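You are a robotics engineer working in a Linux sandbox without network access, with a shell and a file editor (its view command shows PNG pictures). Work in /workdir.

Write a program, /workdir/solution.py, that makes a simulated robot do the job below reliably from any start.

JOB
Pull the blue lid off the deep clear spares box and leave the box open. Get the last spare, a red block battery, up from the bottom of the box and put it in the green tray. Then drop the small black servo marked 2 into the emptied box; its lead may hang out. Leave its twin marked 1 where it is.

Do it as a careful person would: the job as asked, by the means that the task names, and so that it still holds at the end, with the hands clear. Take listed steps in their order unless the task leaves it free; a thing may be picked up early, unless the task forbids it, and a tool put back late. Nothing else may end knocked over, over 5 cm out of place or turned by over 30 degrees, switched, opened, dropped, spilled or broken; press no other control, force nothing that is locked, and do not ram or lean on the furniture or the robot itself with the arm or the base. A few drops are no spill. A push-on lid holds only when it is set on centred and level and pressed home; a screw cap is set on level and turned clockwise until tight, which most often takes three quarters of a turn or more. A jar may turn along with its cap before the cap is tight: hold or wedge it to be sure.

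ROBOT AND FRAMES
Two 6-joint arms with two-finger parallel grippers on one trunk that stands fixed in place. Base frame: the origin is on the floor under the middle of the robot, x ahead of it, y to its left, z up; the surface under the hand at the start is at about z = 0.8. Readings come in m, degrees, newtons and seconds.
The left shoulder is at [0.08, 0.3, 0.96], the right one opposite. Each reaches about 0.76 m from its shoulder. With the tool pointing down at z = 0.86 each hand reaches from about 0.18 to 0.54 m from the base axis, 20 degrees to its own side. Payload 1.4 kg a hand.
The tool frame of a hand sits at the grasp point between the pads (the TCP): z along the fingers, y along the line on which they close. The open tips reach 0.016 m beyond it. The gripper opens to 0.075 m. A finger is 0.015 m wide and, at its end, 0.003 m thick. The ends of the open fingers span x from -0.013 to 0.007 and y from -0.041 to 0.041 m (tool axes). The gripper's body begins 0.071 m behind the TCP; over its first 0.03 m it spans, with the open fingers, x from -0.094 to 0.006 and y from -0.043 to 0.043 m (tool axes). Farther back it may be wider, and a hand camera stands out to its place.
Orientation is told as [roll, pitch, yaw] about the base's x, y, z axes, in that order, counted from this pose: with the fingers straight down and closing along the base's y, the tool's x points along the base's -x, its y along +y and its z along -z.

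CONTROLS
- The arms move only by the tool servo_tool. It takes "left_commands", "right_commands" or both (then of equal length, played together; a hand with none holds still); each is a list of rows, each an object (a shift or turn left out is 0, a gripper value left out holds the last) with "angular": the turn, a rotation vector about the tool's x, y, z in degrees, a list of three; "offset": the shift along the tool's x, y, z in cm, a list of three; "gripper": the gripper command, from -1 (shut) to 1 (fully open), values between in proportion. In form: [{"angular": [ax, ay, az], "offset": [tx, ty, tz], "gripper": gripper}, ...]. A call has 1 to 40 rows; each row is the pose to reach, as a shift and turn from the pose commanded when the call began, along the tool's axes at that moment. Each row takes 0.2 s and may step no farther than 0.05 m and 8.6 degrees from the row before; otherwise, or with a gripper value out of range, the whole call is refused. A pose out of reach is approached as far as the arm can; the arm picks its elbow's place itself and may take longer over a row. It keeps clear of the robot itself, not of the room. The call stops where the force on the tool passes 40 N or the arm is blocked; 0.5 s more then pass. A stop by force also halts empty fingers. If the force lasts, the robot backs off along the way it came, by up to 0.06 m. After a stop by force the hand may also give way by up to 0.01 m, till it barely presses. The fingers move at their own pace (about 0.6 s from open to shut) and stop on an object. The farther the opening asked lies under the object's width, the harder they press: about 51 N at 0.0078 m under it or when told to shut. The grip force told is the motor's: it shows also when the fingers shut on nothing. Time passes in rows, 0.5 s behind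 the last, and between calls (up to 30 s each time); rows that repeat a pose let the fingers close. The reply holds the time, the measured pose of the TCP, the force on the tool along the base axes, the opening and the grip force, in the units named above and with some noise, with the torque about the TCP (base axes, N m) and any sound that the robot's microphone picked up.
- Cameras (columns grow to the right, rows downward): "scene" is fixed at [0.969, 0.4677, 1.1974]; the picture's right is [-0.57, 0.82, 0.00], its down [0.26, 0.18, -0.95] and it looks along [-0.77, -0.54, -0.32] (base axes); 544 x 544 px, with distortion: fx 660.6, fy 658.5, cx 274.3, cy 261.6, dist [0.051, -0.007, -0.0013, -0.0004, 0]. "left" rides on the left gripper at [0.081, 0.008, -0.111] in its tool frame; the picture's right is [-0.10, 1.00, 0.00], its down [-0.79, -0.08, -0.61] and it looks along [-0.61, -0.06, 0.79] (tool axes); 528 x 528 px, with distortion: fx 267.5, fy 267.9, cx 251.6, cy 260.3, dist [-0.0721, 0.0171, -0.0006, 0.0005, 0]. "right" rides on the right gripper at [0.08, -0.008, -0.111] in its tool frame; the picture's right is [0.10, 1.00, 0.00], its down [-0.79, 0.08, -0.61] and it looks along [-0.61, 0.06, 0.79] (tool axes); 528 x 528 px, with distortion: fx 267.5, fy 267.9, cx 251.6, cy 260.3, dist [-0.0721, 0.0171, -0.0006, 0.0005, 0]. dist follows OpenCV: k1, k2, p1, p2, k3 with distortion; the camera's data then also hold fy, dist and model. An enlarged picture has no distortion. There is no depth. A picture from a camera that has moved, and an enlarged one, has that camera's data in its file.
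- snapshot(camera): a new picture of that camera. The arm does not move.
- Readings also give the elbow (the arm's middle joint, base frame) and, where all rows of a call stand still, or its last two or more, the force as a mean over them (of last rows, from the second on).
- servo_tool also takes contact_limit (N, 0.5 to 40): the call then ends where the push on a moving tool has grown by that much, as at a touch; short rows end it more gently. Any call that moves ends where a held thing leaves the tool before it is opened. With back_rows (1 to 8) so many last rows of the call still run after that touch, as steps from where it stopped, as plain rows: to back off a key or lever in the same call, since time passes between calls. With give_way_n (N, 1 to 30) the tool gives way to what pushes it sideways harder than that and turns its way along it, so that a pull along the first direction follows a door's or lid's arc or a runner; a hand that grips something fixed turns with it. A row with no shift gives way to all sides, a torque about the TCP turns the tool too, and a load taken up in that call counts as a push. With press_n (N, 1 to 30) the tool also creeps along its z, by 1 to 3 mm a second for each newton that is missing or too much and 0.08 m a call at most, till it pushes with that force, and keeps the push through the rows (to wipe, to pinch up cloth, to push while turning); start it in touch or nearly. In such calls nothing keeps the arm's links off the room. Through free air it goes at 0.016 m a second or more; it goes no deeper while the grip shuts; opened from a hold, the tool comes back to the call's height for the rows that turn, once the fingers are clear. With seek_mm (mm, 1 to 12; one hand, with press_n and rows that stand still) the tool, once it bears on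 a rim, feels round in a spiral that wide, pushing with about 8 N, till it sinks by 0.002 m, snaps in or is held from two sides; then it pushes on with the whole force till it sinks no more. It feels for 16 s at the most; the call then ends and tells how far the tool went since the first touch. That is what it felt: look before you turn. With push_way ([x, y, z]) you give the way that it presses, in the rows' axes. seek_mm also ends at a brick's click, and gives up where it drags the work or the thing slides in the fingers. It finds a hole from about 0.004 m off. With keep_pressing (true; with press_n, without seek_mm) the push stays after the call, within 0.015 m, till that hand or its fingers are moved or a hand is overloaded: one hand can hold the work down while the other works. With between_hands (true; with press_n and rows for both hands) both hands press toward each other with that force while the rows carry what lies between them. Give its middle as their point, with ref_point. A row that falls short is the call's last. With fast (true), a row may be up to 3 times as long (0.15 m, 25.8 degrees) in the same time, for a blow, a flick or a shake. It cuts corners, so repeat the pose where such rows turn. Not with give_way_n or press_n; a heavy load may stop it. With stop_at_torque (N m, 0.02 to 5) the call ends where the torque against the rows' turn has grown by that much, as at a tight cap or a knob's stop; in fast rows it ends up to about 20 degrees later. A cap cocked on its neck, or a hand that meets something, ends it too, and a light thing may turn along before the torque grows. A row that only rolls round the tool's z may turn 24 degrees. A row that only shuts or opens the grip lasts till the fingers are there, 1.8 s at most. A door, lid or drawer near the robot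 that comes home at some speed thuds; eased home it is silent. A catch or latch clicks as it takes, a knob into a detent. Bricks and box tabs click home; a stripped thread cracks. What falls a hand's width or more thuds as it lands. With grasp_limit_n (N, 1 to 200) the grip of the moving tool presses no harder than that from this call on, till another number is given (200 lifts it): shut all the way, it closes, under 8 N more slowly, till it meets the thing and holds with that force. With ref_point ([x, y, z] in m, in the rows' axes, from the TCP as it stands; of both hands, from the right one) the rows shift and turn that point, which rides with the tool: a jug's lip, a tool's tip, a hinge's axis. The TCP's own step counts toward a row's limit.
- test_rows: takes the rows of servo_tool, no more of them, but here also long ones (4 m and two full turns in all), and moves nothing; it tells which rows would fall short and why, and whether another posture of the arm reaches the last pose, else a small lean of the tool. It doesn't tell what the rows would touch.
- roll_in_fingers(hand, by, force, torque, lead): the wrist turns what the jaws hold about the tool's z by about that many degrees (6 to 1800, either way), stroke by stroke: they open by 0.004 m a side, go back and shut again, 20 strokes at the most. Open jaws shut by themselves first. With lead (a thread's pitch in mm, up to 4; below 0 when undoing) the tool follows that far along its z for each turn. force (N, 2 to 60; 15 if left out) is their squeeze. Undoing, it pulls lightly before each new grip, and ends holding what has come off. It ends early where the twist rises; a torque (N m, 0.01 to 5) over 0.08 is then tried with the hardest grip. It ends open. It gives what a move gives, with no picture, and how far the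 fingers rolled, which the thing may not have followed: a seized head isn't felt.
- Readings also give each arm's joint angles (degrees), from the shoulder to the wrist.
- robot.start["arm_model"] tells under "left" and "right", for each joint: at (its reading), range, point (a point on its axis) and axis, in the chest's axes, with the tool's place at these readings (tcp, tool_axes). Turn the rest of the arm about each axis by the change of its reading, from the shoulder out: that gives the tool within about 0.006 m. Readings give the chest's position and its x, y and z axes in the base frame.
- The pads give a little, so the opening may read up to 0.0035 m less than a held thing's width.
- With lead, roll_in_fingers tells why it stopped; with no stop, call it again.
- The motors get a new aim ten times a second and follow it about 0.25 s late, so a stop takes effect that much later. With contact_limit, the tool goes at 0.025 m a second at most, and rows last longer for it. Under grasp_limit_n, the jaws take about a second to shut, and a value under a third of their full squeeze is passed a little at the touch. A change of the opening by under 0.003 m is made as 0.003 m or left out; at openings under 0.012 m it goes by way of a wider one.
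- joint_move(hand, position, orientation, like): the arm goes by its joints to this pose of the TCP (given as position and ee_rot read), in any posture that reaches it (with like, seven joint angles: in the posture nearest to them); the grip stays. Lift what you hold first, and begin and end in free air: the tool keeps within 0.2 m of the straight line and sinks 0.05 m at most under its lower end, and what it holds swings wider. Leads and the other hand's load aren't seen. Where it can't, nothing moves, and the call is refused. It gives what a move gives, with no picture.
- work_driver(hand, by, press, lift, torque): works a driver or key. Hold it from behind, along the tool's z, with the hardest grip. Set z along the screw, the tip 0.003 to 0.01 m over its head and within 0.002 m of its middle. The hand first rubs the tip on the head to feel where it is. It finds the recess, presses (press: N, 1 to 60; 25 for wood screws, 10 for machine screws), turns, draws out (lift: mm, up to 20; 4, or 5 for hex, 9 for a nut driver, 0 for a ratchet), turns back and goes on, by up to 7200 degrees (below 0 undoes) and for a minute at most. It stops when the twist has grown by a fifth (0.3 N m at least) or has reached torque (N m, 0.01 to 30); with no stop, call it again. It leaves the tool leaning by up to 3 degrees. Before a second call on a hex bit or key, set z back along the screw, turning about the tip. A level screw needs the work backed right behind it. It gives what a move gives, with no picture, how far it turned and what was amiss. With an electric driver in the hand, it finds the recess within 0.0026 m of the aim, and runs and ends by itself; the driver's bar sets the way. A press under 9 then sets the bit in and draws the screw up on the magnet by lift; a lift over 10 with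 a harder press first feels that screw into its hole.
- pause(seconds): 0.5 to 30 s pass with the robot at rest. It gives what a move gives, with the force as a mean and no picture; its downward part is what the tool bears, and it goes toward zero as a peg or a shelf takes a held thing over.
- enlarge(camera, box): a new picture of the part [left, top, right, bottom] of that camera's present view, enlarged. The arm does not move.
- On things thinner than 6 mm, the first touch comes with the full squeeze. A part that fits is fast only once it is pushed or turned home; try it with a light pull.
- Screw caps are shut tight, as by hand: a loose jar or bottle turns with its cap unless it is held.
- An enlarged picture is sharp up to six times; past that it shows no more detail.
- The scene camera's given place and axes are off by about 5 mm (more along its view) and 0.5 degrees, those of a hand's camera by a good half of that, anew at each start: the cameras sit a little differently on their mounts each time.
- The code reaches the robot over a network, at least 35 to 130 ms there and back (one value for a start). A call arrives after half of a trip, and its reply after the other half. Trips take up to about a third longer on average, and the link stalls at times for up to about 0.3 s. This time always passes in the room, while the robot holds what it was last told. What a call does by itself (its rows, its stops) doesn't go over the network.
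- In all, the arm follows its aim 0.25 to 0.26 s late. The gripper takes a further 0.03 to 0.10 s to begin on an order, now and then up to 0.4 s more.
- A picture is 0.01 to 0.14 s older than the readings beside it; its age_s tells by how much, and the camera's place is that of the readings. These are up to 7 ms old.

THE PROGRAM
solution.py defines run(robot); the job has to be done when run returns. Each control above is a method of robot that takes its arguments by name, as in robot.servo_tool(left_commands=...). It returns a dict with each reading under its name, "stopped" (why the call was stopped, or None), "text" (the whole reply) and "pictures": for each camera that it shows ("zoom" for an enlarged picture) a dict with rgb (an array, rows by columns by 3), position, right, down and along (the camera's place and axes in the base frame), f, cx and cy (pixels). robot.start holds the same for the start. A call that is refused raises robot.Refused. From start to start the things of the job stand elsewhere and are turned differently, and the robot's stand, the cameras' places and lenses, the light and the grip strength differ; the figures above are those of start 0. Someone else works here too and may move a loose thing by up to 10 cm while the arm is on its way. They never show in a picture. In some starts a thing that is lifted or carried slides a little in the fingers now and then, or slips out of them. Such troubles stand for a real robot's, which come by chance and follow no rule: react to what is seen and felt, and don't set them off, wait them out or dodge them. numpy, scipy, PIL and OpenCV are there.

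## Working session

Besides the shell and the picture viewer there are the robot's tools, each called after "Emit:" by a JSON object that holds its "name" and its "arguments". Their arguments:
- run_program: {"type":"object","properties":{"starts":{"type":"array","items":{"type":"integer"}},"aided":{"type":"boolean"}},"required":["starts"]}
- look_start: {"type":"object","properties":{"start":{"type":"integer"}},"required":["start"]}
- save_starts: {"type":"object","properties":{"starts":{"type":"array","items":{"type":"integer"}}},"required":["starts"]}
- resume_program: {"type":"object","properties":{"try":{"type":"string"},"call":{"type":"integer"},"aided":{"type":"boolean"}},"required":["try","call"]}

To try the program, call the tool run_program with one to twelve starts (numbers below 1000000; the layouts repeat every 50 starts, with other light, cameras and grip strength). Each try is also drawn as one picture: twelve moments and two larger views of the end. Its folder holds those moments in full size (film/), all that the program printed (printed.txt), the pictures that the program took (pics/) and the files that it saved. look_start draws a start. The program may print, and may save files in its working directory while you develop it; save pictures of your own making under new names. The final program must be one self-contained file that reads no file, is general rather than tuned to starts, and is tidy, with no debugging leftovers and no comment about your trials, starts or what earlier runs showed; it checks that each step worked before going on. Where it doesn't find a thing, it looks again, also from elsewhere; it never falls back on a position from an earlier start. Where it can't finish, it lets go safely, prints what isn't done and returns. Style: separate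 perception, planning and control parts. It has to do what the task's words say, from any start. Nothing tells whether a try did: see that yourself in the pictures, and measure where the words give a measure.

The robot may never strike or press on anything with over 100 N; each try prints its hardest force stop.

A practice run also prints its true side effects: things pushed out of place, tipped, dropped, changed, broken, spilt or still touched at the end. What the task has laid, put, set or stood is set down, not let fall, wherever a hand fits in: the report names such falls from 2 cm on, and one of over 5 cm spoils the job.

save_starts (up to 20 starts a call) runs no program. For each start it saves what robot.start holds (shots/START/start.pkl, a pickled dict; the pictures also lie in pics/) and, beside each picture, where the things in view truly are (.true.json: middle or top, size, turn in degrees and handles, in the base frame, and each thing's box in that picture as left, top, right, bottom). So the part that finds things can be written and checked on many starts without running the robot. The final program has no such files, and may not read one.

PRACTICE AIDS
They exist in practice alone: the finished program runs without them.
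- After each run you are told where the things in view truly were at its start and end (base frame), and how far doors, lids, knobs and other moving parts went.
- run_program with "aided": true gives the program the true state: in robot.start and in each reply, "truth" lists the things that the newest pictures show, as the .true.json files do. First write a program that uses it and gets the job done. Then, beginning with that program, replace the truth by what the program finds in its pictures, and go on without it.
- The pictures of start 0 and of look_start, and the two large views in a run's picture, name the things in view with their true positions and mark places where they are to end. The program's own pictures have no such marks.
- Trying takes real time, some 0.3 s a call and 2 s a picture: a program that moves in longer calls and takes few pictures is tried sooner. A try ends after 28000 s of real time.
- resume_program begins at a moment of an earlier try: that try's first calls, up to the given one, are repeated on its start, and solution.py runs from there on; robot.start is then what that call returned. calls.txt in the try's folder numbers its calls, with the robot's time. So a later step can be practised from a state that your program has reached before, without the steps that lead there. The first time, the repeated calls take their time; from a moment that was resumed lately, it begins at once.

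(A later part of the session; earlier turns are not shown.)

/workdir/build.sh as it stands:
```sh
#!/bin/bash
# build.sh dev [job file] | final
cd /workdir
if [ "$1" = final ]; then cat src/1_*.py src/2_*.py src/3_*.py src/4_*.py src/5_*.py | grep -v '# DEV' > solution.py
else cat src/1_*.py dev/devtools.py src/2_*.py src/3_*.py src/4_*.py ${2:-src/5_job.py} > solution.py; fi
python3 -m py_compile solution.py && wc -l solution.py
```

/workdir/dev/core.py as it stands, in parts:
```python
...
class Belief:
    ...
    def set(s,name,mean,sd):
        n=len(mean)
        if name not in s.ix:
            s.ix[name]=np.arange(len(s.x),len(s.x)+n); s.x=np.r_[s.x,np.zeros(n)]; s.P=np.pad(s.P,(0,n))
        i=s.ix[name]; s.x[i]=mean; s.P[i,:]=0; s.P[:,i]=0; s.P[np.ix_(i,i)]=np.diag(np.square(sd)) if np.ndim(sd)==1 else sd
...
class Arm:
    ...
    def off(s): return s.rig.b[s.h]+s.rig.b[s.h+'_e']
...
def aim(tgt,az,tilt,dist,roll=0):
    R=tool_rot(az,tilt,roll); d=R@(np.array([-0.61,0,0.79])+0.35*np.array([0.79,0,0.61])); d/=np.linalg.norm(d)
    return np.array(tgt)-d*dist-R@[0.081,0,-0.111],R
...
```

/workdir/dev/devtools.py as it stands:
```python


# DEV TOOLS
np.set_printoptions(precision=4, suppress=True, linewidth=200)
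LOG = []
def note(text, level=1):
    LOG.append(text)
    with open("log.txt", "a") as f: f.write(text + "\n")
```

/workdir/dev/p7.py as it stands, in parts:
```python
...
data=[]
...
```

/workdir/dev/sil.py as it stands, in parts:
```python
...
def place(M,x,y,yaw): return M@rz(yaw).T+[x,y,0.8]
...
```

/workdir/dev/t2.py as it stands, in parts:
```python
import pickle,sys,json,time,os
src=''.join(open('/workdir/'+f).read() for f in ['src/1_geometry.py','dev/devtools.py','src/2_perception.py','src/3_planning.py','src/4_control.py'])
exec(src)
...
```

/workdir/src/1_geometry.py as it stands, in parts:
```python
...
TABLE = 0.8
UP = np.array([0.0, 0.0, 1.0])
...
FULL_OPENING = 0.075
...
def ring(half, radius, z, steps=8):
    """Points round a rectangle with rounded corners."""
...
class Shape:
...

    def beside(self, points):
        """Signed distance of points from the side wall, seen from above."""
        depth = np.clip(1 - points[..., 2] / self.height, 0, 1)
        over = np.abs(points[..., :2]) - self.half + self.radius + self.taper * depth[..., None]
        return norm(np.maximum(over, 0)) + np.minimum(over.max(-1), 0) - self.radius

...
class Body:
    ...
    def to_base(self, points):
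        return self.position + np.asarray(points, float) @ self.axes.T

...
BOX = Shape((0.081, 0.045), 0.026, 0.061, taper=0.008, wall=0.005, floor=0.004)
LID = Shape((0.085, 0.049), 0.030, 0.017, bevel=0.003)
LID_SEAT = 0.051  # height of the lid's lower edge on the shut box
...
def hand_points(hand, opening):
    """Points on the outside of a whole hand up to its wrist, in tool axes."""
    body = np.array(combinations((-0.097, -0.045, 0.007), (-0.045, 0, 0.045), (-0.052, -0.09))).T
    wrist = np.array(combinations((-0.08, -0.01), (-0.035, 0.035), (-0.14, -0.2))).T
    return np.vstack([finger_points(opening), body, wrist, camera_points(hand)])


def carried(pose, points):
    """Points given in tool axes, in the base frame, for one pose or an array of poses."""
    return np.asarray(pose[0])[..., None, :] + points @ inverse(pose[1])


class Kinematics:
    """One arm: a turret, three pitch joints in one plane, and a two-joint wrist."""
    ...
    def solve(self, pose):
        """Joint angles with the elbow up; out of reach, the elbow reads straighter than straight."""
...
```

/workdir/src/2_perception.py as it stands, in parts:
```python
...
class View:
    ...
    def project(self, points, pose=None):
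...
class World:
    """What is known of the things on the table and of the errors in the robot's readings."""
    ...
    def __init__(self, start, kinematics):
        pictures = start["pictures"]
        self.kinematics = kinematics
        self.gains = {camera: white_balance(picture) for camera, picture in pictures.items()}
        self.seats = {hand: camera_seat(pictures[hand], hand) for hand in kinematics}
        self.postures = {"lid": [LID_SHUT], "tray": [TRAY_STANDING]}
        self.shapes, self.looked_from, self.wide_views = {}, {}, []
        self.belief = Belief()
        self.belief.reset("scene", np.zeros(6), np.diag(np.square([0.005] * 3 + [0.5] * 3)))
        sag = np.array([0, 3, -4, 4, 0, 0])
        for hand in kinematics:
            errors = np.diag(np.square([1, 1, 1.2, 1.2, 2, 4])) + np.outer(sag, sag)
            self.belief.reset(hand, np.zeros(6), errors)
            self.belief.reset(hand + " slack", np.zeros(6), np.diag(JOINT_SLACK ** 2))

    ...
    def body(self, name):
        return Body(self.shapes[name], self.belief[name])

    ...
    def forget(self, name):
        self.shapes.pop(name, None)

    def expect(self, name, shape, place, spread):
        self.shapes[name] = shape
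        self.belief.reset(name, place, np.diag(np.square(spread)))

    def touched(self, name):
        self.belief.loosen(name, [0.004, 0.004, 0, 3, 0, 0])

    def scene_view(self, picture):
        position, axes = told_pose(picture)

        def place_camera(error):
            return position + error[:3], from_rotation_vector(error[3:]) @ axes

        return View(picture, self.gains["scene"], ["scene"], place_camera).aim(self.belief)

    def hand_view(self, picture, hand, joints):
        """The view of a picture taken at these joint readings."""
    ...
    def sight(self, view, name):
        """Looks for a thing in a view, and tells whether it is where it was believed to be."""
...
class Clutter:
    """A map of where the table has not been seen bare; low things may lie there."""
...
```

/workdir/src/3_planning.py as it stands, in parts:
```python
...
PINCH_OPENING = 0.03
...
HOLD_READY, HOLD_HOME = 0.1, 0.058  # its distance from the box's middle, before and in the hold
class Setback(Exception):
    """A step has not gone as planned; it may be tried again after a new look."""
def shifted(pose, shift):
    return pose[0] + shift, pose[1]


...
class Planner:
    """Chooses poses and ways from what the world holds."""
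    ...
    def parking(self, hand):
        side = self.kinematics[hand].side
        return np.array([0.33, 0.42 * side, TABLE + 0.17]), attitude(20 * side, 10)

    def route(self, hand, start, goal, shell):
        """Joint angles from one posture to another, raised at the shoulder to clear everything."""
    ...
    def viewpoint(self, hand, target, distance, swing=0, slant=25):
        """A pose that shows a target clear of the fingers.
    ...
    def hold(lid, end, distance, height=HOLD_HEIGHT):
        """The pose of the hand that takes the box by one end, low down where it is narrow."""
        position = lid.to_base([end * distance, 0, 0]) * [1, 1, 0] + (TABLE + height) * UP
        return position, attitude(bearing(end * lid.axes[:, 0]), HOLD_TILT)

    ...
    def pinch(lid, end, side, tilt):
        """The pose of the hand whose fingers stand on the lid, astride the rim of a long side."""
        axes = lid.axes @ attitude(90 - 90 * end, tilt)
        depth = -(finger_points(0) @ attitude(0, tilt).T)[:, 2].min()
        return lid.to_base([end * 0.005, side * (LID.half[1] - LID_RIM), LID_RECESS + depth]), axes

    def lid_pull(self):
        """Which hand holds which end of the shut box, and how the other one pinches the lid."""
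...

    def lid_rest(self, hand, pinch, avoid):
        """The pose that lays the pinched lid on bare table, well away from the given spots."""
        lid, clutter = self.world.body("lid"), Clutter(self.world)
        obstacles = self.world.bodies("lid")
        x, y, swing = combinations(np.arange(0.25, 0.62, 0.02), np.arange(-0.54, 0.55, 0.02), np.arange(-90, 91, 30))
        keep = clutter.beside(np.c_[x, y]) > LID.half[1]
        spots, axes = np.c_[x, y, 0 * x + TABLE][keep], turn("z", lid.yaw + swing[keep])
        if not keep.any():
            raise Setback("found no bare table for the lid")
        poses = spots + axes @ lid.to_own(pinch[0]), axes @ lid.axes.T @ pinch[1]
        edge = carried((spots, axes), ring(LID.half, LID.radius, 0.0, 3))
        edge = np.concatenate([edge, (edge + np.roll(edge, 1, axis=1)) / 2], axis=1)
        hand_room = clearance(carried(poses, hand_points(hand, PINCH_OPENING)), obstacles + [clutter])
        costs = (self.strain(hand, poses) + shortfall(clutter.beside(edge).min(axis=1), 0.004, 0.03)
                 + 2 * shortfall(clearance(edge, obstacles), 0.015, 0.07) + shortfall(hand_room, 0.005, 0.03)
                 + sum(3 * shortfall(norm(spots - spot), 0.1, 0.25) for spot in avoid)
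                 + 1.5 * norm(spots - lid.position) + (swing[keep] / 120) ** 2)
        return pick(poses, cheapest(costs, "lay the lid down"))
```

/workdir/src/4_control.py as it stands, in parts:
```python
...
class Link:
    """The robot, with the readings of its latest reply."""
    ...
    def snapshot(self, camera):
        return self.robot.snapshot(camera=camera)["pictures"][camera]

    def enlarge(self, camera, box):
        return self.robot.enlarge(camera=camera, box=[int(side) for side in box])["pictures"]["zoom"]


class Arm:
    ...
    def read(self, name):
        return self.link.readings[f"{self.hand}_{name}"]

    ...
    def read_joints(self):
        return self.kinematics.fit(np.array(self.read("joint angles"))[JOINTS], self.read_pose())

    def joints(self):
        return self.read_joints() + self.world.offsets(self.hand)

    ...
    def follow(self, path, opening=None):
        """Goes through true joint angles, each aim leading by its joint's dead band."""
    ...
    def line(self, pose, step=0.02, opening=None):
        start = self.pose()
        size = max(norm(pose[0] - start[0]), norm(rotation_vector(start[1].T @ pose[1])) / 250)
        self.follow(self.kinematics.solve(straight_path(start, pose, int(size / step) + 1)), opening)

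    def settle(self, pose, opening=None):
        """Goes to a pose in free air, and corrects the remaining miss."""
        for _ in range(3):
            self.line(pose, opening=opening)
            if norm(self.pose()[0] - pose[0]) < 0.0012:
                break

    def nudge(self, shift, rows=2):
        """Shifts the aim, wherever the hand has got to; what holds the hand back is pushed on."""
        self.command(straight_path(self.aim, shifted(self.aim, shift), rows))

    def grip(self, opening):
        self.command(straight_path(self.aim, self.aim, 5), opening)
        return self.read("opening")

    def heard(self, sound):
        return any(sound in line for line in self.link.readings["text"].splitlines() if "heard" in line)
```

```bash
cd /workdir; python3 - <<'EOF'
s=open('src/1_geometry.py').read()
s=s.replace('''    def beside(self, points):
        """Signed''','''    def skin(self):
        """Points all round the bottom and the top edge."""
        corners = ring(self.half, self.radius, 0.0, 3)
        edge = np.vstack(np.linspace(corners, np.roll(corners, 1, axis=0), 4)[:-1])
        return np.vstack([edge, edge + self.height * UP])

    def beside(self, points):
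        """Signed''')
open('src/1_geometry.py','w').write(s)
s=open('src/3_planning.py').read()
s=s.replace('''        edge = carried((spots, axes), ring(LID.half, LID.radius, 0.0, 3))
        edge = np.concatenate([edge, (edge + np.roll(edge, 1, axis=1)) / 2], axis=1)
''','''        edge = carried((spots, axes), LID.skin())
''')
open('src/3_planning.py','w').write(s)
EOF
cat > src/5_job.py <<'EOF'


# ======================================================================================
# The job
# ======================================================================================

HANDS = ("left", "right")
EMPTY = 0.004  # fingers that shut farther than this hold nothing
OUTLOOKS = [(1.0, 0, 25), (1.15, -30, 35), (1.4, 30, 15)]  # distance factor, swing and slant
SEARCH_SPOTS = [("left", 0.42, 0.15), ("right", 0.42, -0.15), ("left", 0.6, 0.05),
                ("left", 0.45, 0.38), ("right", 0.45, -0.38), ("right", 0.6, -0.15)]


@dataclass
class Load:
    """A thing in a hand: its skin in tool axes, and where and how it was taken."""

    name: str
    skin: np.ndarray
    taken_at: tuple
    opening: float


class Job:
    def __init__(self, robot):
        self.link = Link(robot)
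        self.world = World(robot.start, {hand: Kinematics(robot.start, hand) for hand in HANDS})
        self.planner = Planner(self.world)
        self.arms = {hand: Arm(self.link, self.world, hand) for hand in HANDS}
        self.loads, self.parked = {}, set()

    # Moving

    def travel(self, hand, pose, opening=None):
        arm = self.arms[hand]
        shell = hand_points(hand, max(opening or 0, arm.read("opening")))
        if hand in self.loads:
            shell = np.vstack([shell, self.loads[hand].skin])
        self.parked.discard(hand)
        arm.follow(self.planner.route(hand, arm.joints(), arm.kinematics.solve(pose), shell), opening)

    def park(self, *hands):
        for hand in hands:
            if hand not in self.parked:
                self.travel(hand, self.planner.parking(hand))
                self.parked.add(hand)

    def rise(self, hand, height):
        self.arms[hand].line(shifted(self.arms[hand].pose(), height * UP), 0.008)

    def take_up(self, hand, name, opening):
        """Counts a thing as part of the hand that has shut on it."""
        body, (position, axes) = self.world.body(name), self.arms[hand].pose()
        skin = (body.to_base(body.shape.skin()) - position) @ axes
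        self.loads[hand] = Load(name, skin, (position, axes), opening)
        self.world.forget(name)

    def check_load(self, hand):
        if self.arms[hand].read("opening") < EMPTY:
            raise Setback(f"the {self.loads[hand].name} has slipped out of the {hand} hand")

    def set_down(self, hand, pose, press=0.005):
        """Carries the load to a pose, presses it lightly home, lets go and withdraws."""
        arm = self.arms[hand]
        self.travel(hand, shifted(pose, 0.03 * UP))
        self.check_load(hand)
        arm.settle(shifted(pose, 0.012 * UP))
        self.check_load(hand)
        arm.line(shifted(pose, -press * UP), 0.003)
        self.check_load(hand)
        arm.grip(self.loads.pop(hand).opening)
        self.rise(hand, 0.045)

    # Looking

    def look(self, hand):
        view = self.world.hand_view(self.link.snapshot(hand), hand, self.arms[hand].read_joints())
        self.world.wide_views.append(view)
        return view

    def observe(self, hand, name, target, distance, swing=0, slant=25):
        self.park(*(other for other in HANDS if other != hand))
        self.travel(hand, self.planner.viewpoint(hand, target, distance, swing, slant), FULL_OPENING)
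        return self.world.sight(self.look(hand), name)

    def revisit(self, hand, name, distance):
        """Looks at a thing's believed place, from other sides too, until a look bears it out."""
        return name in self.world.shapes and any(
            self.observe(hand, name, self.world.body(name).middle, distance * farther, swing, slant) == STEADY
            for farther, swing, slant in OUTLOOKS)

    def find(self, hand, name, distance=0.25):
        if self.revisit(hand, name, distance):
            return self.world.body(name)
        for searcher, x, y in SEARCH_SPOTS:
            seen = self.observe(searcher, name, np.array([x, y, TABLE]), 0.36) != MISSED
            if seen and self.revisit(hand, name, distance):
                return self.world.body(name)
        raise Setback(f"the {name} is not to be seen")

    def confirm(self, hand, name):
        """Looks from where the hand is; the thing must still be in its place."""
        if self.world.sight(self.look(hand), name) != STEADY:
            raise Setback(f"the {name} is no longer where it was")
        return self.world.body(name)

    def survey(self):
        """Finds lid and tray, and with them how far the arms' readings are off."""
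        pictures = self.link.robot.start["pictures"]
        views = [self.world.scene_view(pictures["scene"])]
        views += [self.world.hand_view(pictures[hand], hand, self.arms[hand].read_joints()) for hand in HANDS]
        self.world.wide_views += views
        for view in views:
            for name in ("lid", "tray"):
                self.world.sight(view, name)
        for hand in HANDS:
            self.arms[hand].line(shifted(self.arms[hand].pose(), 0.08 * UP))
        self.observe("left", "tray", np.array([0.45, 0.35, TABLE]), 0.33)
        self.find("left", "tray")
        self.find("left", "lid", 0.3)

    # The lid

    def pull_lid(self):
        """One hand holds the box while the other pulls the lid off and lays it down."""
        self.observe("left", "lid", self.find("left", "lid").middle, 0.25, -30, 50)
        lid = self.find("right", "lid")
        holder, puller, end, side, tilt = self.planner.lid_pull()
        note(f"pull plan {holder, puller, end, side, tilt}")  # DEV
        self.park(puller)
        self.travel(holder, self.planner.hold(lid, end, HOLD_READY + 0.01, 0.13), FULL_OPENING)
        try:
            self.arms[holder].settle(self.planner.hold(self.confirm(holder, "lid"), end, HOLD_READY, 0.03))
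            lid = self.confirm(holder, "lid")
            self.pinch_lid(puller, lambda body: self.planner.pinch(body, end, side, tilt))
            self.world.touched("lid")
            lid = self.confirm(holder, "lid")
            self.world.expect("box", BOX, lid.place - [0, 0, LID_SEAT, 0, 0, 0], [0.006, 0.006, 0.0003, 3, 0.1, 0.1])
            self.take_up(puller, "lid", PINCH_OPENING)
            self.hold_box(holder, lid, end)
            self.pop_lid(holder, puller)
            self.lay_lid(puller, lid)
        finally:
            self.leave_box(holder, lid, end)

    def pinch_lid(self, hand, pinch):
        arm = self.arms[hand]
        above = pinch(self.world.body("lid"))
        self.travel(hand, shifted(above, 0.02 * UP - 0.035 * above[1][:, 2]), PINCH_OPENING)
        pose = pinch(self.confirm(hand, "lid"))
        arm.settle(shifted(pose, 0.013 * UP))
        arm.line(shifted(pose, -0.007 * UP), 0.003)
        if not 0.007 < arm.grip(0) < 0.016:
            raise Setback("the fingers have missed the rim of the lid")

    def hold_box(self, hand, lid, end):
        arm = self.arms[hand]
        arm.settle(self.planner.hold(lid, end, 0.088))
        for distance in (0.078, 0.07, 0.064, HOLD_HOME):
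            arm.line(self.planner.hold(lid, end, distance), 0.003)
        if arm.grip(0) < 0.06:
            raise Setback("the fingers have missed the box")

    def pop_lid(self, holder, puller):
        arm = self.arms[puller]
        start = arm.pose()[0][2]
        for _ in range(22):
            arm.nudge(0.004 * UP)
            self.check_load(puller)
            if self.arms[holder].read("opening") < 0.06:
                raise Setback("the box has slipped out of the holding hand")
            if arm.heard("pop") or arm.pose()[0][2] > start + 0.025:
                arm.nudge(0.02 * UP, 5)
                return self.check_load(puller)
        raise Setback("the lid has not come off")

    def lay_lid(self, hand, lid):
        rest = self.planner.lid_rest(hand, lid, self.loads[hand].taken_at, [np.array([0.65, 0.05, TABLE])])
        note(f"lid rest {rest[0]}")  # DEV
        self.set_down(hand, rest)

    def leave_box(self, hand, lid, end):
        arm = self.arms[hand]
        arm.grip(FULL_OPENING)
        arm.line(self.planner.hold(lid, end, HOLD_READY + 0.01), 0.004)
        self.rise(hand, 0.09)
EOF
sed -i 's/def lid_rest(self, hand, pinch, avoid):/def lid_rest(self, hand, lid, pinch, avoid):/; s/lid, clutter = self.world.body("lid"), Clutter(self.world)/clutter = Clutter(self.world)/' src/3_planning.py
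cat > dev/j1.py <<'EOF'

import pickle
def truth_of(job,name):
    r=job.link.robot.snapshot(camera='scene'); T=r['truth']; T=T['things'] if isinstance(T,dict) else T
    return {t['name']:t for t in T if 'centre' in t}
def run(robot):
    job=Job(robot); W=job.world; data=[]
    try:
        job.survey(); job.pull_lid()
    except Setback as e:
        print('SETBACK',e); return
    print('offsets',W.belief['left'].round(1),W.belief['right'].round(1))
    def shot(hand,target,dist,swing,slant,zooms=()):
        job.park(*(o for o in HANDS if o!=hand))
        job.travel(hand,job.planner.viewpoint(hand,np.array(target),dist,swing,slant),FULL_OPENING)
        r=robot.snapshot(camera=hand); pic=r['pictures'][hand]; q=job.arms[hand].read_joints(); v=W.hand_view(pic,hand,q); Z=[]
        for P,half in zooms:
            u=np.clip(v.project(np.array(P)),half,528-half); Z.append(job.link.enlarge(hand,[u[0]-half,u[1]-half,u[0]+half,u[1]+half]))
        data.append(dict(hand=hand,pic=pic,q=q,zooms=Z,truth=r.get('truth')))
    B=W.body('box').middle
    shot('right',B,.22,0,15); shot('right',B,.3,30,35); shot('left',B,.25,0,35); shot('left',B,.33,-20,45)
    S=B*[1,1,0]+[.255,.198,.812]
    shot('left',S,.33,0,40,[(S,44)]); shot('left',S,.22,-15,45,[(S,44)])
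    pickle.dump((data,W.belief.mean,W.belief.covariance,W.belief.index,[(v.rgb.astype(np.uint8),v.aim(W.belief).pose) for v in W.wide_views[:1]],Clutter(W).bare),open('data.pkl','wb'))
EOF
cat src/5_job.py dev/j1.py > tmp/job.py; ./build.sh dev tmp/job.py
```

```text
1105 solution.py
```

Emit:
{"name": "run_program", "arguments": {"starts": [1,3,8], "aided": true}}

```text
start 1: the program ran to its end; ended at 71 s after 40 calls; force stops 0; side effects: tub/cap is still touched; tub does not stay where it was left; picture: runs/020_start1/film.png
truly, at the start (base frame, m): spares box middle [0.43, -0.2, 0.83], turned -90.0 degrees; block battery middle [0.43, -0.23, 0.828], turned -90.0 degrees; passed parts tray top [0.445, 0.119, 0.803], turned 142.0 degrees; number two micro servo middle [0.685, -0.002, 0.806], turned -39.0 degrees; lid middle [0.43, -0.2, 0.859], turned -90.0 degrees; passed parts tray middle [0.445, 0.119, 0.811], turned 142.0 degrees; brass standoff middle [0.597, 0.283, 0.802], turned -50.0 degrees; servo holder middle [0.635, 0.36, 0.808], turned -90.0 degrees; small nylon gear middle [0.63, 0.22, 0.804], turned -90.0 degrees; battery pack middle [0.635, 0.5, 0.829], turned -80.0 degrees; splitter board middle [0.615, -0.225, 0.804], turned -102.0 degrees; battery pack middle [0.608, 0.558, 0.807], turned -104.0 degrees; power bank middle [0.611, 0.037, 0.807], turned -84.0 degrees; big speed controller middle [0.685, 0.079, 0.805], turned -63.0 degrees; sweep button middle [0.766, 0.315, 0.83], slid to -0.0 (shut 0.0, open 0.002); cable tie middle [0.616, -0.085, 0.802], turned 91.0 degrees
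truly, at the end (base frame, m): spares box middle [0.44, -0.189, 0.834], turned -86.0 degrees; block battery middle [0.44, -0.222, 0.83], turned -86.0 degrees; passed parts tray top [0.445, 0.119, 0.803], turned 142.0 degrees; number two micro servo middle [0.685, -0.002, 0.806], turned -39.0 degrees; lid middle [0.438, -0.191, 0.863], turned -86.0 degrees; splitter board middle [0.615, -0.225, 0.804], turned -102.0 degrees; cable tie middle [0.616, -0.085, 0.802], turned 91.0 degrees; wire offcut middle [0.635, -0.431, 0.801], turned -30.0 degrees; splitter board middle [0.69, -0.3, 0.804], turned -82.0 degrees; servo lead middle [0.667, -0.063, 0.803]; power bank middle [0.611, 0.037, 0.807], turned -84.0 degrees; passed parts tray middle [0.445, 0.119, 0.811], turned 142.0 degrees; soldering iron middle [0.723, -0.53, 0.84], turned -90.0 degrees; solder reel middle [0.767, -0.389, 0.812], turned -100.0 degrees; motor wire middle [0.671, 0.039, 0.803]; number two servo shaft middle [0.7, 0.007, 0.806], turned to 20.0 degrees (shut -90.0, open 90.0)
truly, parts that move: sweep button slides from 0 (shut) to 2 (open) mm: -0 at the start, -0 to -0 on the way, -0 at the end; centre button slides from 0 (shut) to 2 (open) mm: -0 at the start, -0 to -0 on the way, -0 at the end; number two servo shaft turns from -90 (shut) to 90 (open) degrees: 20 at the start, 20 to 20 on the way, 20 at the end
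SETBACK the fingers have missed the box

start 3: the program ran to its end; ended at 60 s after 34 calls; force stops 0; side effects: tub/cap is still touched; picture: runs/020_start3/film.png
truly, at the start (base frame, m): spares box middle [0.38, -0.15, 0.83], turned -90.0 degrees; block battery middle [0.38, -0.18, 0.828], turned -90.0 degrees; passed parts tray top [0.336, 0.088, 0.803], turned -179.0 degrees; number two micro servo middle [0.635, 0.048, 0.806], turned -39.0 degrees; lid middle [0.38, -0.15, 0.859], turned -90.0 degrees; brass standoff middle [0.547, 0.333, 0.802], turned -50.0 degrees; wire offcut middle [0.55, -0.361, 0.801], turned -80.0 degrees; small nylon gear middle [0.58, 0.27, 0.804], turned -90.0 degrees; wire offcut middle [0.585, -0.381, 0.801], turned -30.0 degrees; splitter board middle [0.565, -0.175, 0.804], turned -102.0 degrees; servo holder middle [0.585, 0.41, 0.808], turned -90.0 degrees; passed parts tray middle [0.336, 0.088, 0.811], turned -179.0 degrees; splitter board middle [0.64, -0.25, 0.804], turned -82.0 degrees; power bank middle [0.561, 0.087, 0.807], turned -84.0 degrees; big speed controller middle [0.635, 0.129, 0.805], turned -63.0 degrees; battery pack middle [0.585, 0.55, 0.829], turned -80.0 degrees
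truly, at the end (base frame, m): spares box middle [0.382, -0.15, 0.832], turned -90.0 degrees; block battery middle [0.382, -0.18, 0.83], turned -90.0 degrees; passed parts tray top [0.336, 0.088, 0.803], turned -179.0 degrees; number two micro servo middle [0.635, 0.048, 0.806], turned -39.0 degrees; lid middle [0.383, -0.15, 0.861], turned -90.0 degrees; splitter board middle [0.565, -0.175, 0.804], turned -102.0 degrees; cable tie middle [0.566, -0.035, 0.802], turned 91.0 degrees; wire offcut middle [0.55, -0.361, 0.801], turned -80.0 degrees; splitter board middle [0.64, -0.25, 0.804], turned -82.0 degrees; servo lead middle [0.617, -0.013, 0.803]; wire offcut middle [0.585, -0.381, 0.801], turned -30.0 degrees; passed parts tray middle [0.336, 0.088, 0.811], turned -179.0 degrees; power bank middle [0.561, 0.087, 0.807], turned -84.0 degrees; servo lead middle [0.684, 0.008, 0.804]; number two servo plug middle [0.704, -0.014, 0.801], turned -28.0 degrees; motor wire middle [0.621, 0.089, 0.803]
truly, parts that move: sweep button slides from 0 (shut) to 2 (open) mm: -0 at the start, -0 to -0 on the way, -0 at the end
SETBACK the lid is no longer where it was

start 8: the program ran to its end; ended at 142 s after 87 calls; force stops 0; side effects: none; picture: runs/020_start8/film.png
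truly, at the start (base frame, m): spares box middle [0.48, -0.1, 0.83], turned -90.0 degrees; block battery middle [0.48, -0.13, 0.828], turned -90.0 degrees; passed parts tray top [0.486, 0.127, 0.803], turned -99.0 degrees; number two micro servo middle [0.735, 0.098, 0.806], turned -39.0 degrees; passed parts tray middle [0.486, 0.127, 0.811], turned -99.0 degrees; lid middle [0.48, -0.1, 0.859], turned -90.0 degrees; wire offcut middle [0.65, -0.311, 0.801], turned -80.0 degrees; brass standoff middle [0.647, 0.383, 0.802], turned -50.0 degrees; small nylon gear middle [0.68, 0.32, 0.804], turned -90.0 degrees; wire offcut middle [0.685, -0.331, 0.801], turned -30.0 degrees; power bank middle [0.661, 0.137, 0.807], turned -84.0 degrees; splitter board middle [0.665, -0.125, 0.804], turned -102.0 degrees; splitter board middle [0.74, -0.2, 0.804], turned -82.0 degrees; big speed controller middle [0.735, 0.179, 0.805], turned -63.0 degrees; motor wire middle [0.721, 0.139, 0.803]; motor wire middle [0.727, 0.141, 0.804]
truly, at the end (base frame, m): spares box middle [0.484, -0.13, 0.83], turned -87.0 degrees; block battery middle [0.487, -0.158, 0.828], turned -86.0 degrees; passed parts tray top [0.486, 0.127, 0.803], turned -99.0 degrees; number two micro servo middle [0.735, 0.098, 0.806], turned -39.0 degrees; power bank middle [0.661, 0.137, 0.807], turned -84.0 degrees; motor wire middle [0.721, 0.139, 0.803]; motor wire middle [0.727, 0.141, 0.804]; number two servo shaft middle [0.75, 0.107, 0.806], turned to 20.0 degrees (shut -90.0, open 90.0); capacitor wire middle [0.733, 0.156, 0.802]; capacitor wire middle [0.736, 0.156, 0.803]; servo lead middle [0.717, 0.037, 0.803]; big speed controller middle [0.735, 0.179, 0.805], turned -63.0 degrees; big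 controller brake switch middle [0.717, 0.192, 0.804], slid to 0.0 (shut 0.0, open 0.002); number one micro servo middle [0.787, 0.1, 0.806], turned -40.0 degrees; cable tie middle [0.666, 0.015, 0.802], turned 91.0 degrees; switch lead middle [0.784, 0.151, 0.804]
truly, parts that move: number two servo shaft turns from -90 (shut) to 90 (open) degrees: 20 at the start, 20 to 20 on the way, 20 at the end; big controller brake switch slides from 0 (shut) to 2 (open) mm: 0 at the start, 0 to 0 on the way, 0 at the end
offsets [ 0.3 -1.3  1.6 -1.5  2.2  1.6] [-0.3  0.6 -1.1  0.3 -0.9  1.3]
```

```bash
cd /workdir; cut -c1-170 runs/020_start1/log.txt | tail -32; echo; cut -c1-170 runs/020_start3/log.txt | tail -16; echo; cut -c1-170 runs/020_start8/log.txt | sed -n '/pull plan/,$p' | tail -48
```

```text
17.1 l [ 0.3904 -0.1545  0.969 ] F=[-0.2, -0.5, 0.0] op=0.0751 gf=0.0 q=[55. 41. 57. 44. 93.  3.]  
fit lid left n=153 misfit=0.31 surprise=2.5 share=0.82 [ 0.4382 -0.2033  0.8509 89.8116  0.0497 -0.0004]
19.7 l [ 0.4106 -0.1421  0.9731] F=[-3.7, 3.2, -1.7] op=0.0751 gf=0.0 q=[ 49.  44.  51.  49.  77. -17.]  
fit lid left n=147 misfit=0.24 surprise=0.7 share=0.78 [ 0.4382 -0.2032  0.8509 89.7894  0.0623 -0.0002]
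25.1 l [0.3632 0.3972 0.9727] F=[6.2, 0.9, 2.0] op=0.0751 gf=0.1 q=[-18.   8.  97.  64.  91.  -2.]  
26.4 l [0.3303 0.4194 0.9708] F=[3.9, 0.6, 2.2] op=0.0751 gf=0.2 q=[-23.   5. 101.  66.  92.  -1.]  
30.0 r [ 0.4135 -0.1992  0.9935] F=[-1.4, -1.6, -0.9] op=0.0751 gf=0.1 q=[18.  8. 92. 58. 93.  6.]  
fit lid right n=172 misfit=0.19 surprise=8.2 share=0.84 [ 0.4381 -0.204   0.8509 89.5916  0.0852 -0.0188]
pull plan ('right', 'left', np.float64(-1.0), np.float64(1.0), np.float64(48.0))
34.0 r [ 0.4251 -0.2786  0.9375] F=[2.0, -0.3, 0.1] op=0.0751 gf=0.1 q=[-11.  27.  86.  70.  67.  54.]  
35.9 r [ 0.4364 -0.3148  0.9291] F=[-4.5, 2.3, -0.1] op=0.0751 gf=0.1 q=[-19.  33.  85.  73.  59.  69.]  
fit lid right n=195 misfit=0.33 surprise=29.9 share=0.91 [ 0.4281 -0.2079  0.8508 88.6182  0.0729  0.0346]
38.1 r [ 0.4249 -0.3076  0.8301] F=[0.7, 0.1, 1.5] op=0.0751 gf=0.0 q=[-20.  41.  98.  52.  60.  70.]  
fit lid right n=197 misfit=0.44 surprise=5.8 share=0.39 [ 0.4267 -0.2082  0.8508 88.4628  0.0849  0.0575]
42.7 l [ 0.4716 -0.0201  0.9342] F=[-9.2, 5.7, -2.6] op=0.0303 gf=0.0 q=[ 32.  37.  71.  41.  70. -21.]  
44.7 l [ 0.3835 -0.1863  0.9193] F=[-5.6, 5.7, -2.1] op=0.0303 gf=0.1 q=[ 50.  47.  61.  33.  63. -28.]  
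fit lid left n=178 misfit=0.53 surprise=2.0 share=0.51 [ 0.4268 -0.2083  0.8509 88.4111  0.0777  0.0658]
46.1 l [ 0.383  -0.21    0.8894] F=[-4.7, 4.7, -1.1] op=0.0303 gf=0.0 q=[ 52.  54.  56.  31.  64. -26.]  
47.1 l [ 0.3838 -0.2117  0.8904] F=[-4.9, 5.4, -1.0] op=0.0303 gf=0.0 q=[ 52.  54.  56.  31.  64. -26.]  
49.3 l [ 0.3871 -0.2177  0.8801] F=[1.8, -1.2, 2.7] op=0.0303 gf=0.0 q=[ 52.  54.  59.  26.  64. -26.]  
51.2 l [ 0.3861 -0.2181  0.8804] F=[-2.7, 4.3, 1.6] op=0.0107 gf=58.7 q=[ 52.  54.  59.  26.  64. -26.]  
fit lid right n=193 misfit=0.44 surprise=2.0 share=0.39 [ 0.4295 -0.2087  0.8509 88.6807  0.0811  0.0702]
52.4 r [ 0.4263 -0.2966  0.8177] F=[-0.4, -0.6, 1.8] op=0.0751 gf=0.0 q=[-18.  42.  99.  49.  59.  71.]  
53.4 r [ 0.427  -0.2965  0.8184] F=[-4.7, 1.6, 1.0] op=0.0751 gf=0.1 q=[-18.  42.  99.  49.  59.  71.]  
55.0 r [ 0.4286 -0.2899  0.8185] F=[2.9, -2.8, -0.5] op=0.0751 gf=0.1 q=[-17.  42. 100.  48.  59.  72.]  
56.7 r [ 0.429  -0.2811  0.8182] F=[4.2, -3.5, -0.6] op=0.0751 gf=0.1 q=[-16.  41. 102.  46.  59.  74.]  
58.1 r [ 0.4293 -0.2736  0.8185] F=[3.1, -1.9, -0.7] op=0.0751 gf=0.0 q=[-14.  40. 102.  45.  59.  75.]  
59.5 r [ 0.4291 -0.2725  0.8182] F=[1.3, -6.1, 0.9] op=0.0751 gf=0.1 q=[-14.  40. 103.  44.  59.  76.]  
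61.8 r [ 0.4308 -0.2764  0.8182] F=[1.4, -4.6, 1.0] op=0.0 gf=45.2 q=[-14.  39. 103.  44.  60.  76.]  
64.2 r [ 0.43   -0.2774  0.8184] F=[0.3, -1.1, 0.3] op=0.0744 gf=0.1 q=[-15.  39. 103.  44.  60.  76.]  
67.3 r [ 0.4274 -0.3182  0.8179] F=[-2.7, 2.4, 1.2] op=0.0744 gf=0.1 q=[-21.  44.  96.  52.  60.  68.]  
70.5 r [ 0.4271 -0.317   0.9074] F=[0.6, 0.6, -2.7] op=0.0744 gf=0.1 q=[-21.  35.  89.  68.  60.  68.]  

41.4 r [ 0.3689 -0.2536  0.829 ] F=[3.0, -0.6, -1.9] op=0.0749 gf=0.1 q=[-15.  29. 119.  39.  56.  71.]  
42.4 r [ 0.3691 -0.2516  0.8293] F=[-0.9, -0.6, -1.7] op=0.0749 gf=0.1 q=[-15.  29. 119.  39.  56.  71.]  
fit lid right n=185 misfit=0.34 surprise=0.8 share=0.38 [ 0.3729 -0.1531  0.851  89.0445 -0.0101  0.0888]
46.5 l [0.4817 0.0354 0.9361] F=[-3.8, 2.3, -0.6] op=0.03 gf=0.0 q=[ 25.  33.  76.  41.  65. -25.]  
48.4 l [ 0.4146 -0.133   0.9213] F=[-4.2, 3.4, 0.0] op=0.03 gf=0.1 q=[ 42.  43.  67.  33.  57. -34.]  
fit lid left n=190 misfit=0.33 surprise=5.9 share=0.70 [ 0.3738 -0.1547  0.851  88.6183  0.0099  0.0937]
fit lid left n=54 misfit=221.19 surprise=3.1 share=0.00 [ 0.3728 -0.153   0.8511 89.1662 -0.0093  0.0807]
49.9 l [ 0.4159 -0.1599  0.8897] F=[-5.1, 5.0, -0.2] op=0.03 gf=0.1 q=[ 45.  49.  63.  30.  58. -32.]  
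52.1 l [ 0.4202 -0.1657  0.8806] F=[0.0, 0.4, 3.5] op=0.03 gf=0.1 q=[ 45.  50.  65.  25.  58. -31.]  
53.9 l [ 0.4193 -0.1661  0.8804] F=[-1.9, 2.8, 2.7] op=0.0106 gf=51.1 q=[ 45.  50.  65.  25.  58. -31.]  
fit lid right n=174 misfit=1.00 surprise=3.1 share=0.28 [ 0.3764 -0.1552  0.851  89.0456  0.0231  0.1025]
fit lid right n=174 misfit=1.01 surprise=4.0 share=0.28 [ 0.3769 -0.1553  0.8511 89.0271  0.0209  0.0361]
fit lid right n=174 misfit=57.50 surprise=2.0 share=0.20 [  0.4116  -0.1915   0.8511 178.8655  -0.0251  -0.0017]
55.5 r [ 0.3717 -0.2548  0.8304] F=[-1.7, 2.1, -0.4] op=0.0749 gf=0.1 q=[-15.  29. 119.  39.  56.  71.]  
57.1 r [ 0.372  -0.2627  0.8173] F=[-3.4, 1.8, 1.7] op=0.0749 gf=0.1 q=[-16.  32. 118.  38.  57.  69.]  
60.3 r [ 0.3723 -0.2613  0.9087] F=[0.2, 0.5, -1.2] op=0.0749 gf=0.1 q=[-16.  20. 112.  56.  57.  70.]  

55.9 l [ 0.4456 -0.1077  0.8802] F=[4.8, -2.9, 2.9] op=0.0301 gf=0.1 q=[ 39.  45.  73.  25.  52. -41.]  
57.7 l [ 0.4452 -0.1083  0.8801] F=[1.5, -1.0, 3.7] op=0.0107 gf=57.5 q=[ 39.  45.  74.  25.  52. -41.]  
fit lid right n=196 misfit=0.41 surprise=1.0 share=0.41 [ 0.4877 -0.0974  0.851  90.8016  0.0186  0.0639]
59.0 r [ 0.4899 -0.185   0.8196] F=[-5.1, 0.3, 2.1] op=0.075 gf=0.1 q=[-2. 48. 87. 47. 55. 85.]  
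60.0 r [ 0.4872 -0.1866  0.8163] F=[0.1, 0.1, 1.3] op=0.075 gf=0.1 q=[-2. 48. 88. 47. 55. 85.]  
61.0 r [ 0.4893 -0.1849  0.8202] F=[-3.6, 0.4, -0.5] op=0.075 gf=0.1 q=[-2. 48. 87. 48. 55. 85.]  
62.6 r [ 0.4887 -0.1749  0.8181] F=[5.0, -1.4, -1.6] op=0.075 gf=0.0 q=[-1. 48. 88. 46. 55. 86.]  
64.0 r [ 0.489  -0.1685  0.8175] F=[4.5, -1.0, -2.3] op=0.075 gf=0.1 q=[ 0. 48. 88. 45. 55. 87.]  
65.4 r [ 0.4886 -0.1619  0.8174] F=[1.5, 0.5, -1.5] op=0.075 gf=0.1 q=[ 1. 48. 89. 44. 55. 88.]  
66.8 r [ 0.4887 -0.1577  0.8181] F=[4.8, -2.1, -1.9] op=0.075 gf=0.1 q=[ 2. 47. 89. 43. 55. 90.]  
68.6 r [ 0.4886 -0.1577  0.8182] F=[2.7, -2.0, 0.2] op=0.0738 gf=57.2 q=[ 2. 47. 90. 43. 55. 90.]  
69.6 l [ 0.4452 -0.1082  0.8803] F=[-1.2, 0.4, 1.9] op=0.0107 gf=56.7 q=[ 39.  45.  74.  25.  52. -41.]  
70.6 l [ 0.4453 -0.108   0.8805] F=[-1.0, -0.1, 1.0] op=0.0107 gf=57.1 q=[ 39.  45.  74.  25.  52. -41.]  
71.7 l [ 0.4449 -0.1077  0.8807] F=[-2.2, 0.8, -0.5] op=0.0107 gf=57.2 q=[ 39.  45.  73.  25.  52. -41.]  
72.7 l [ 0.4439 -0.1066  0.8811] F=[-1.3, 1.5, -0.8] op=0.0107 gf=57.0 q=[ 39.  45.  73.  26.  52. -41.]  
73.8 l [ 0.4429 -0.1053  0.8816] F=[-1.7, 0.7, -2.2] op=0.0107 gf=56.9 q=[ 39.  45.  73.  27.  52. -41.]  
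74.8 l [ 0.4422 -0.1043  0.8827] F=[-2.5, 1.9, -2.8] op=0.0107 gf=57.1 q=[ 39.  45.  72.  28.  52. -41.]  
75.8 l [ 0.4416 -0.1038  0.8838] F=[-1.7, 1.0, -2.6] op=0.0107 gf=57.3 q=[ 39.  45.  72.  29.  52. -41.]  
76.8 l [ 0.441  -0.1028  0.885 ] F=[-1.6, 0.7, -2.8] op=0.0107 gf=56.9 q=[ 39.  45.  71.  30.  53. -41.]  
77.8 l [ 0.441  -0.1021  0.8861] F=[-0.2, -0.4, -4.0] op=0.0107 gf=57.1 q=[ 39.  45.  71.  31.  53. -41.]  
78.8 l [ 0.4403 -0.1006  0.8877] F=[-3.8, 2.6, -5.2] op=0.0107 gf=57.2 q=[ 39.  45.  70.  32.  53. -41.]  
79.8 l [ 0.4399 -0.1001  0.8893] F=[-0.9, 0.1, -4.3] op=0.0107 gf=56.7 q=[ 39.  45.  70.  33.  53. -41.]  
80.9 l [ 0.4393 -0.0994  0.8904] F=[-1.1, 0.4, -4.9] op=0.0107 gf=57.2 q=[ 39.  45.  69.  33.  53. -41.]  
81.9 l [ 0.4387 -0.0987  0.8926] F=[3.3, -2.0, -4.9] op=0.0107 gf=57.5 q=[ 39.  45.  69.  35.  53. -41.]  
82.9 l [ 0.4387 -0.0976  0.894 ] F=[-2.8, 0.5, -6.2] op=0.0107 gf=56.6 q=[ 39.  45.  68.  36.  53. -41.]  
83.9 l [ 0.4385 -0.0966  0.8958] F=[-1.3, -0.4, -7.0] op=0.0107 gf=56.6 q=[ 39.  45.  68.  36.  54. -41.]  
84.9 l [ 0.4389 -0.0977  0.9113] F=[-3.2, 1.1, -3.4] op=0.0107 gf=57.5 q=[ 39.  44.  66.  38.  53. -41.]  ['heard: pop']
86.5 l [ 0.4389 -0.0984  0.9308] F=[-0.1, 0.4, -3.3] op=0.0107 gf=57.1 q=[ 39.  44.  62.  42.  53. -41.]  
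lid rest [0.5787 0.2893 0.8291]
90.8 l [0.5759 0.2911 0.8555] F=[-2.0, -1.6, 0.7] op=0.0107 gf=57.3 q=[ -9.  45.  77.  35.  43. -61.]  
91.9 l [0.5758 0.2885 0.8377] F=[0.6, 0.5, 1.2] op=0.0107 gf=56.9 q=[ -9.  46.  80.  31.  43. -61.]  
92.9 l [0.5772 0.2906 0.8387] F=[-5.5, -2.4, -0.2] op=0.0107 gf=57.5 q=[ -9.  47.  78.  32.  43. -62.]  
94.0 l [0.5763 0.2879 0.8381] F=[5.1, 0.8, -0.7] op=0.0107 gf=57.7 q=[ -9.  47.  79.  32.  43. -61.]  
95.8 l [0.5784 0.29   0.8275] F=[-3.2, 0.0, 2.0] op=0.0107 gf=57.3 q=[ -9.  48.  79.  30.  43. -61.]  
97.6 l [0.579  0.2901 0.8261] F=[-1.4, 0.1, 1.8] op=0.0298 gf=0.1 q=[ -9.  48.  80.  29.  43. -61.]  
99.6 l [0.5782 0.2894 0.8709] F=[-0.5, -1.0, -2.3] op=0.0298 gf=0.1 q=[ -9.  44.  76.  37.  43. -61.]  
101.2 r [ 0.4865 -0.1525  0.8188] F=[3.1, 0.7, -1.1] op=0.075 gf=0.3 q=[ 2. 47. 90. 43. 55. 90.]  
104.8 r [ 0.4883 -0.2059  0.8178] F=[-5.6, 1.8, 1.3] op=0.075 gf=0.1 q=[-5. 49. 86. 50. 55. 81.]  
108.1 r [ 0.4875 -0.2054  0.9083] F=[0.0, -0.2, -1.5] op=0.075 gf=0.1 q=[-5. 41. 79. 65. 55. 81.]  
112.7 l [0.3306 0.4205 0.972 ] F=[3.5, 1.0, 1.1] op=0.0298 gf=0.1 q=[-24.   6.  99.  66.  87.  -6.]  
117.3 r [ 0.4803 -0.1176  0.9325] F=[0.6, 0.4, 0.2] op=0.075 gf=0.0 q=[18. 42. 59. 69. 81. 23.]  
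119.7 r [ 0.4864 -0.086   0.9408] F=[0.1, -1.3, -0.1] op=0.075 gf=0.0 q=[27. 45. 50. 71. 91. -0.]  
123.1 r [ 0.4437 -0.1445  1.0038] F=[3.0, 1.0, 1.5] op=0.075 gf=0.0 q=[ 20.  20.  77.  63.  77. -34.]  
127.0 r [ 0.3297 -0.4205  0.971 ] F=[3.5, -0.6, 1.1] op=0.075 gf=0.1 q=[-24.   5. 101.  64.  90.  -5.]  
132.7 l [ 0.4558 -0.0765  0.9547] F=[-2.9, 4.3, -2.0] op=0.075 gf=0.1 q=[43. 49. 43. 59. 88. -1.]  
135.4 l [ 0.4303 -0.0049  1.0046] F=[7.3, -5.7, 3.1] op=0.075 gf=0.0 q=[ 36.  27.  68.  53.  73. -24.]  
138.7 l [0.6236 0.1285 0.9776] F=[-10.0, 2.3, -3.7] op=0.075 gf=0.0 q=[17. 52. 37. 52. 88. -1.]  
141.4 l [0.6907 0.1162 0.9026] F=[-4.2, 1.1, 0.5] op=0.075 gf=0.1 q=[14. 63. 38. 31. 78. -9.]  
```

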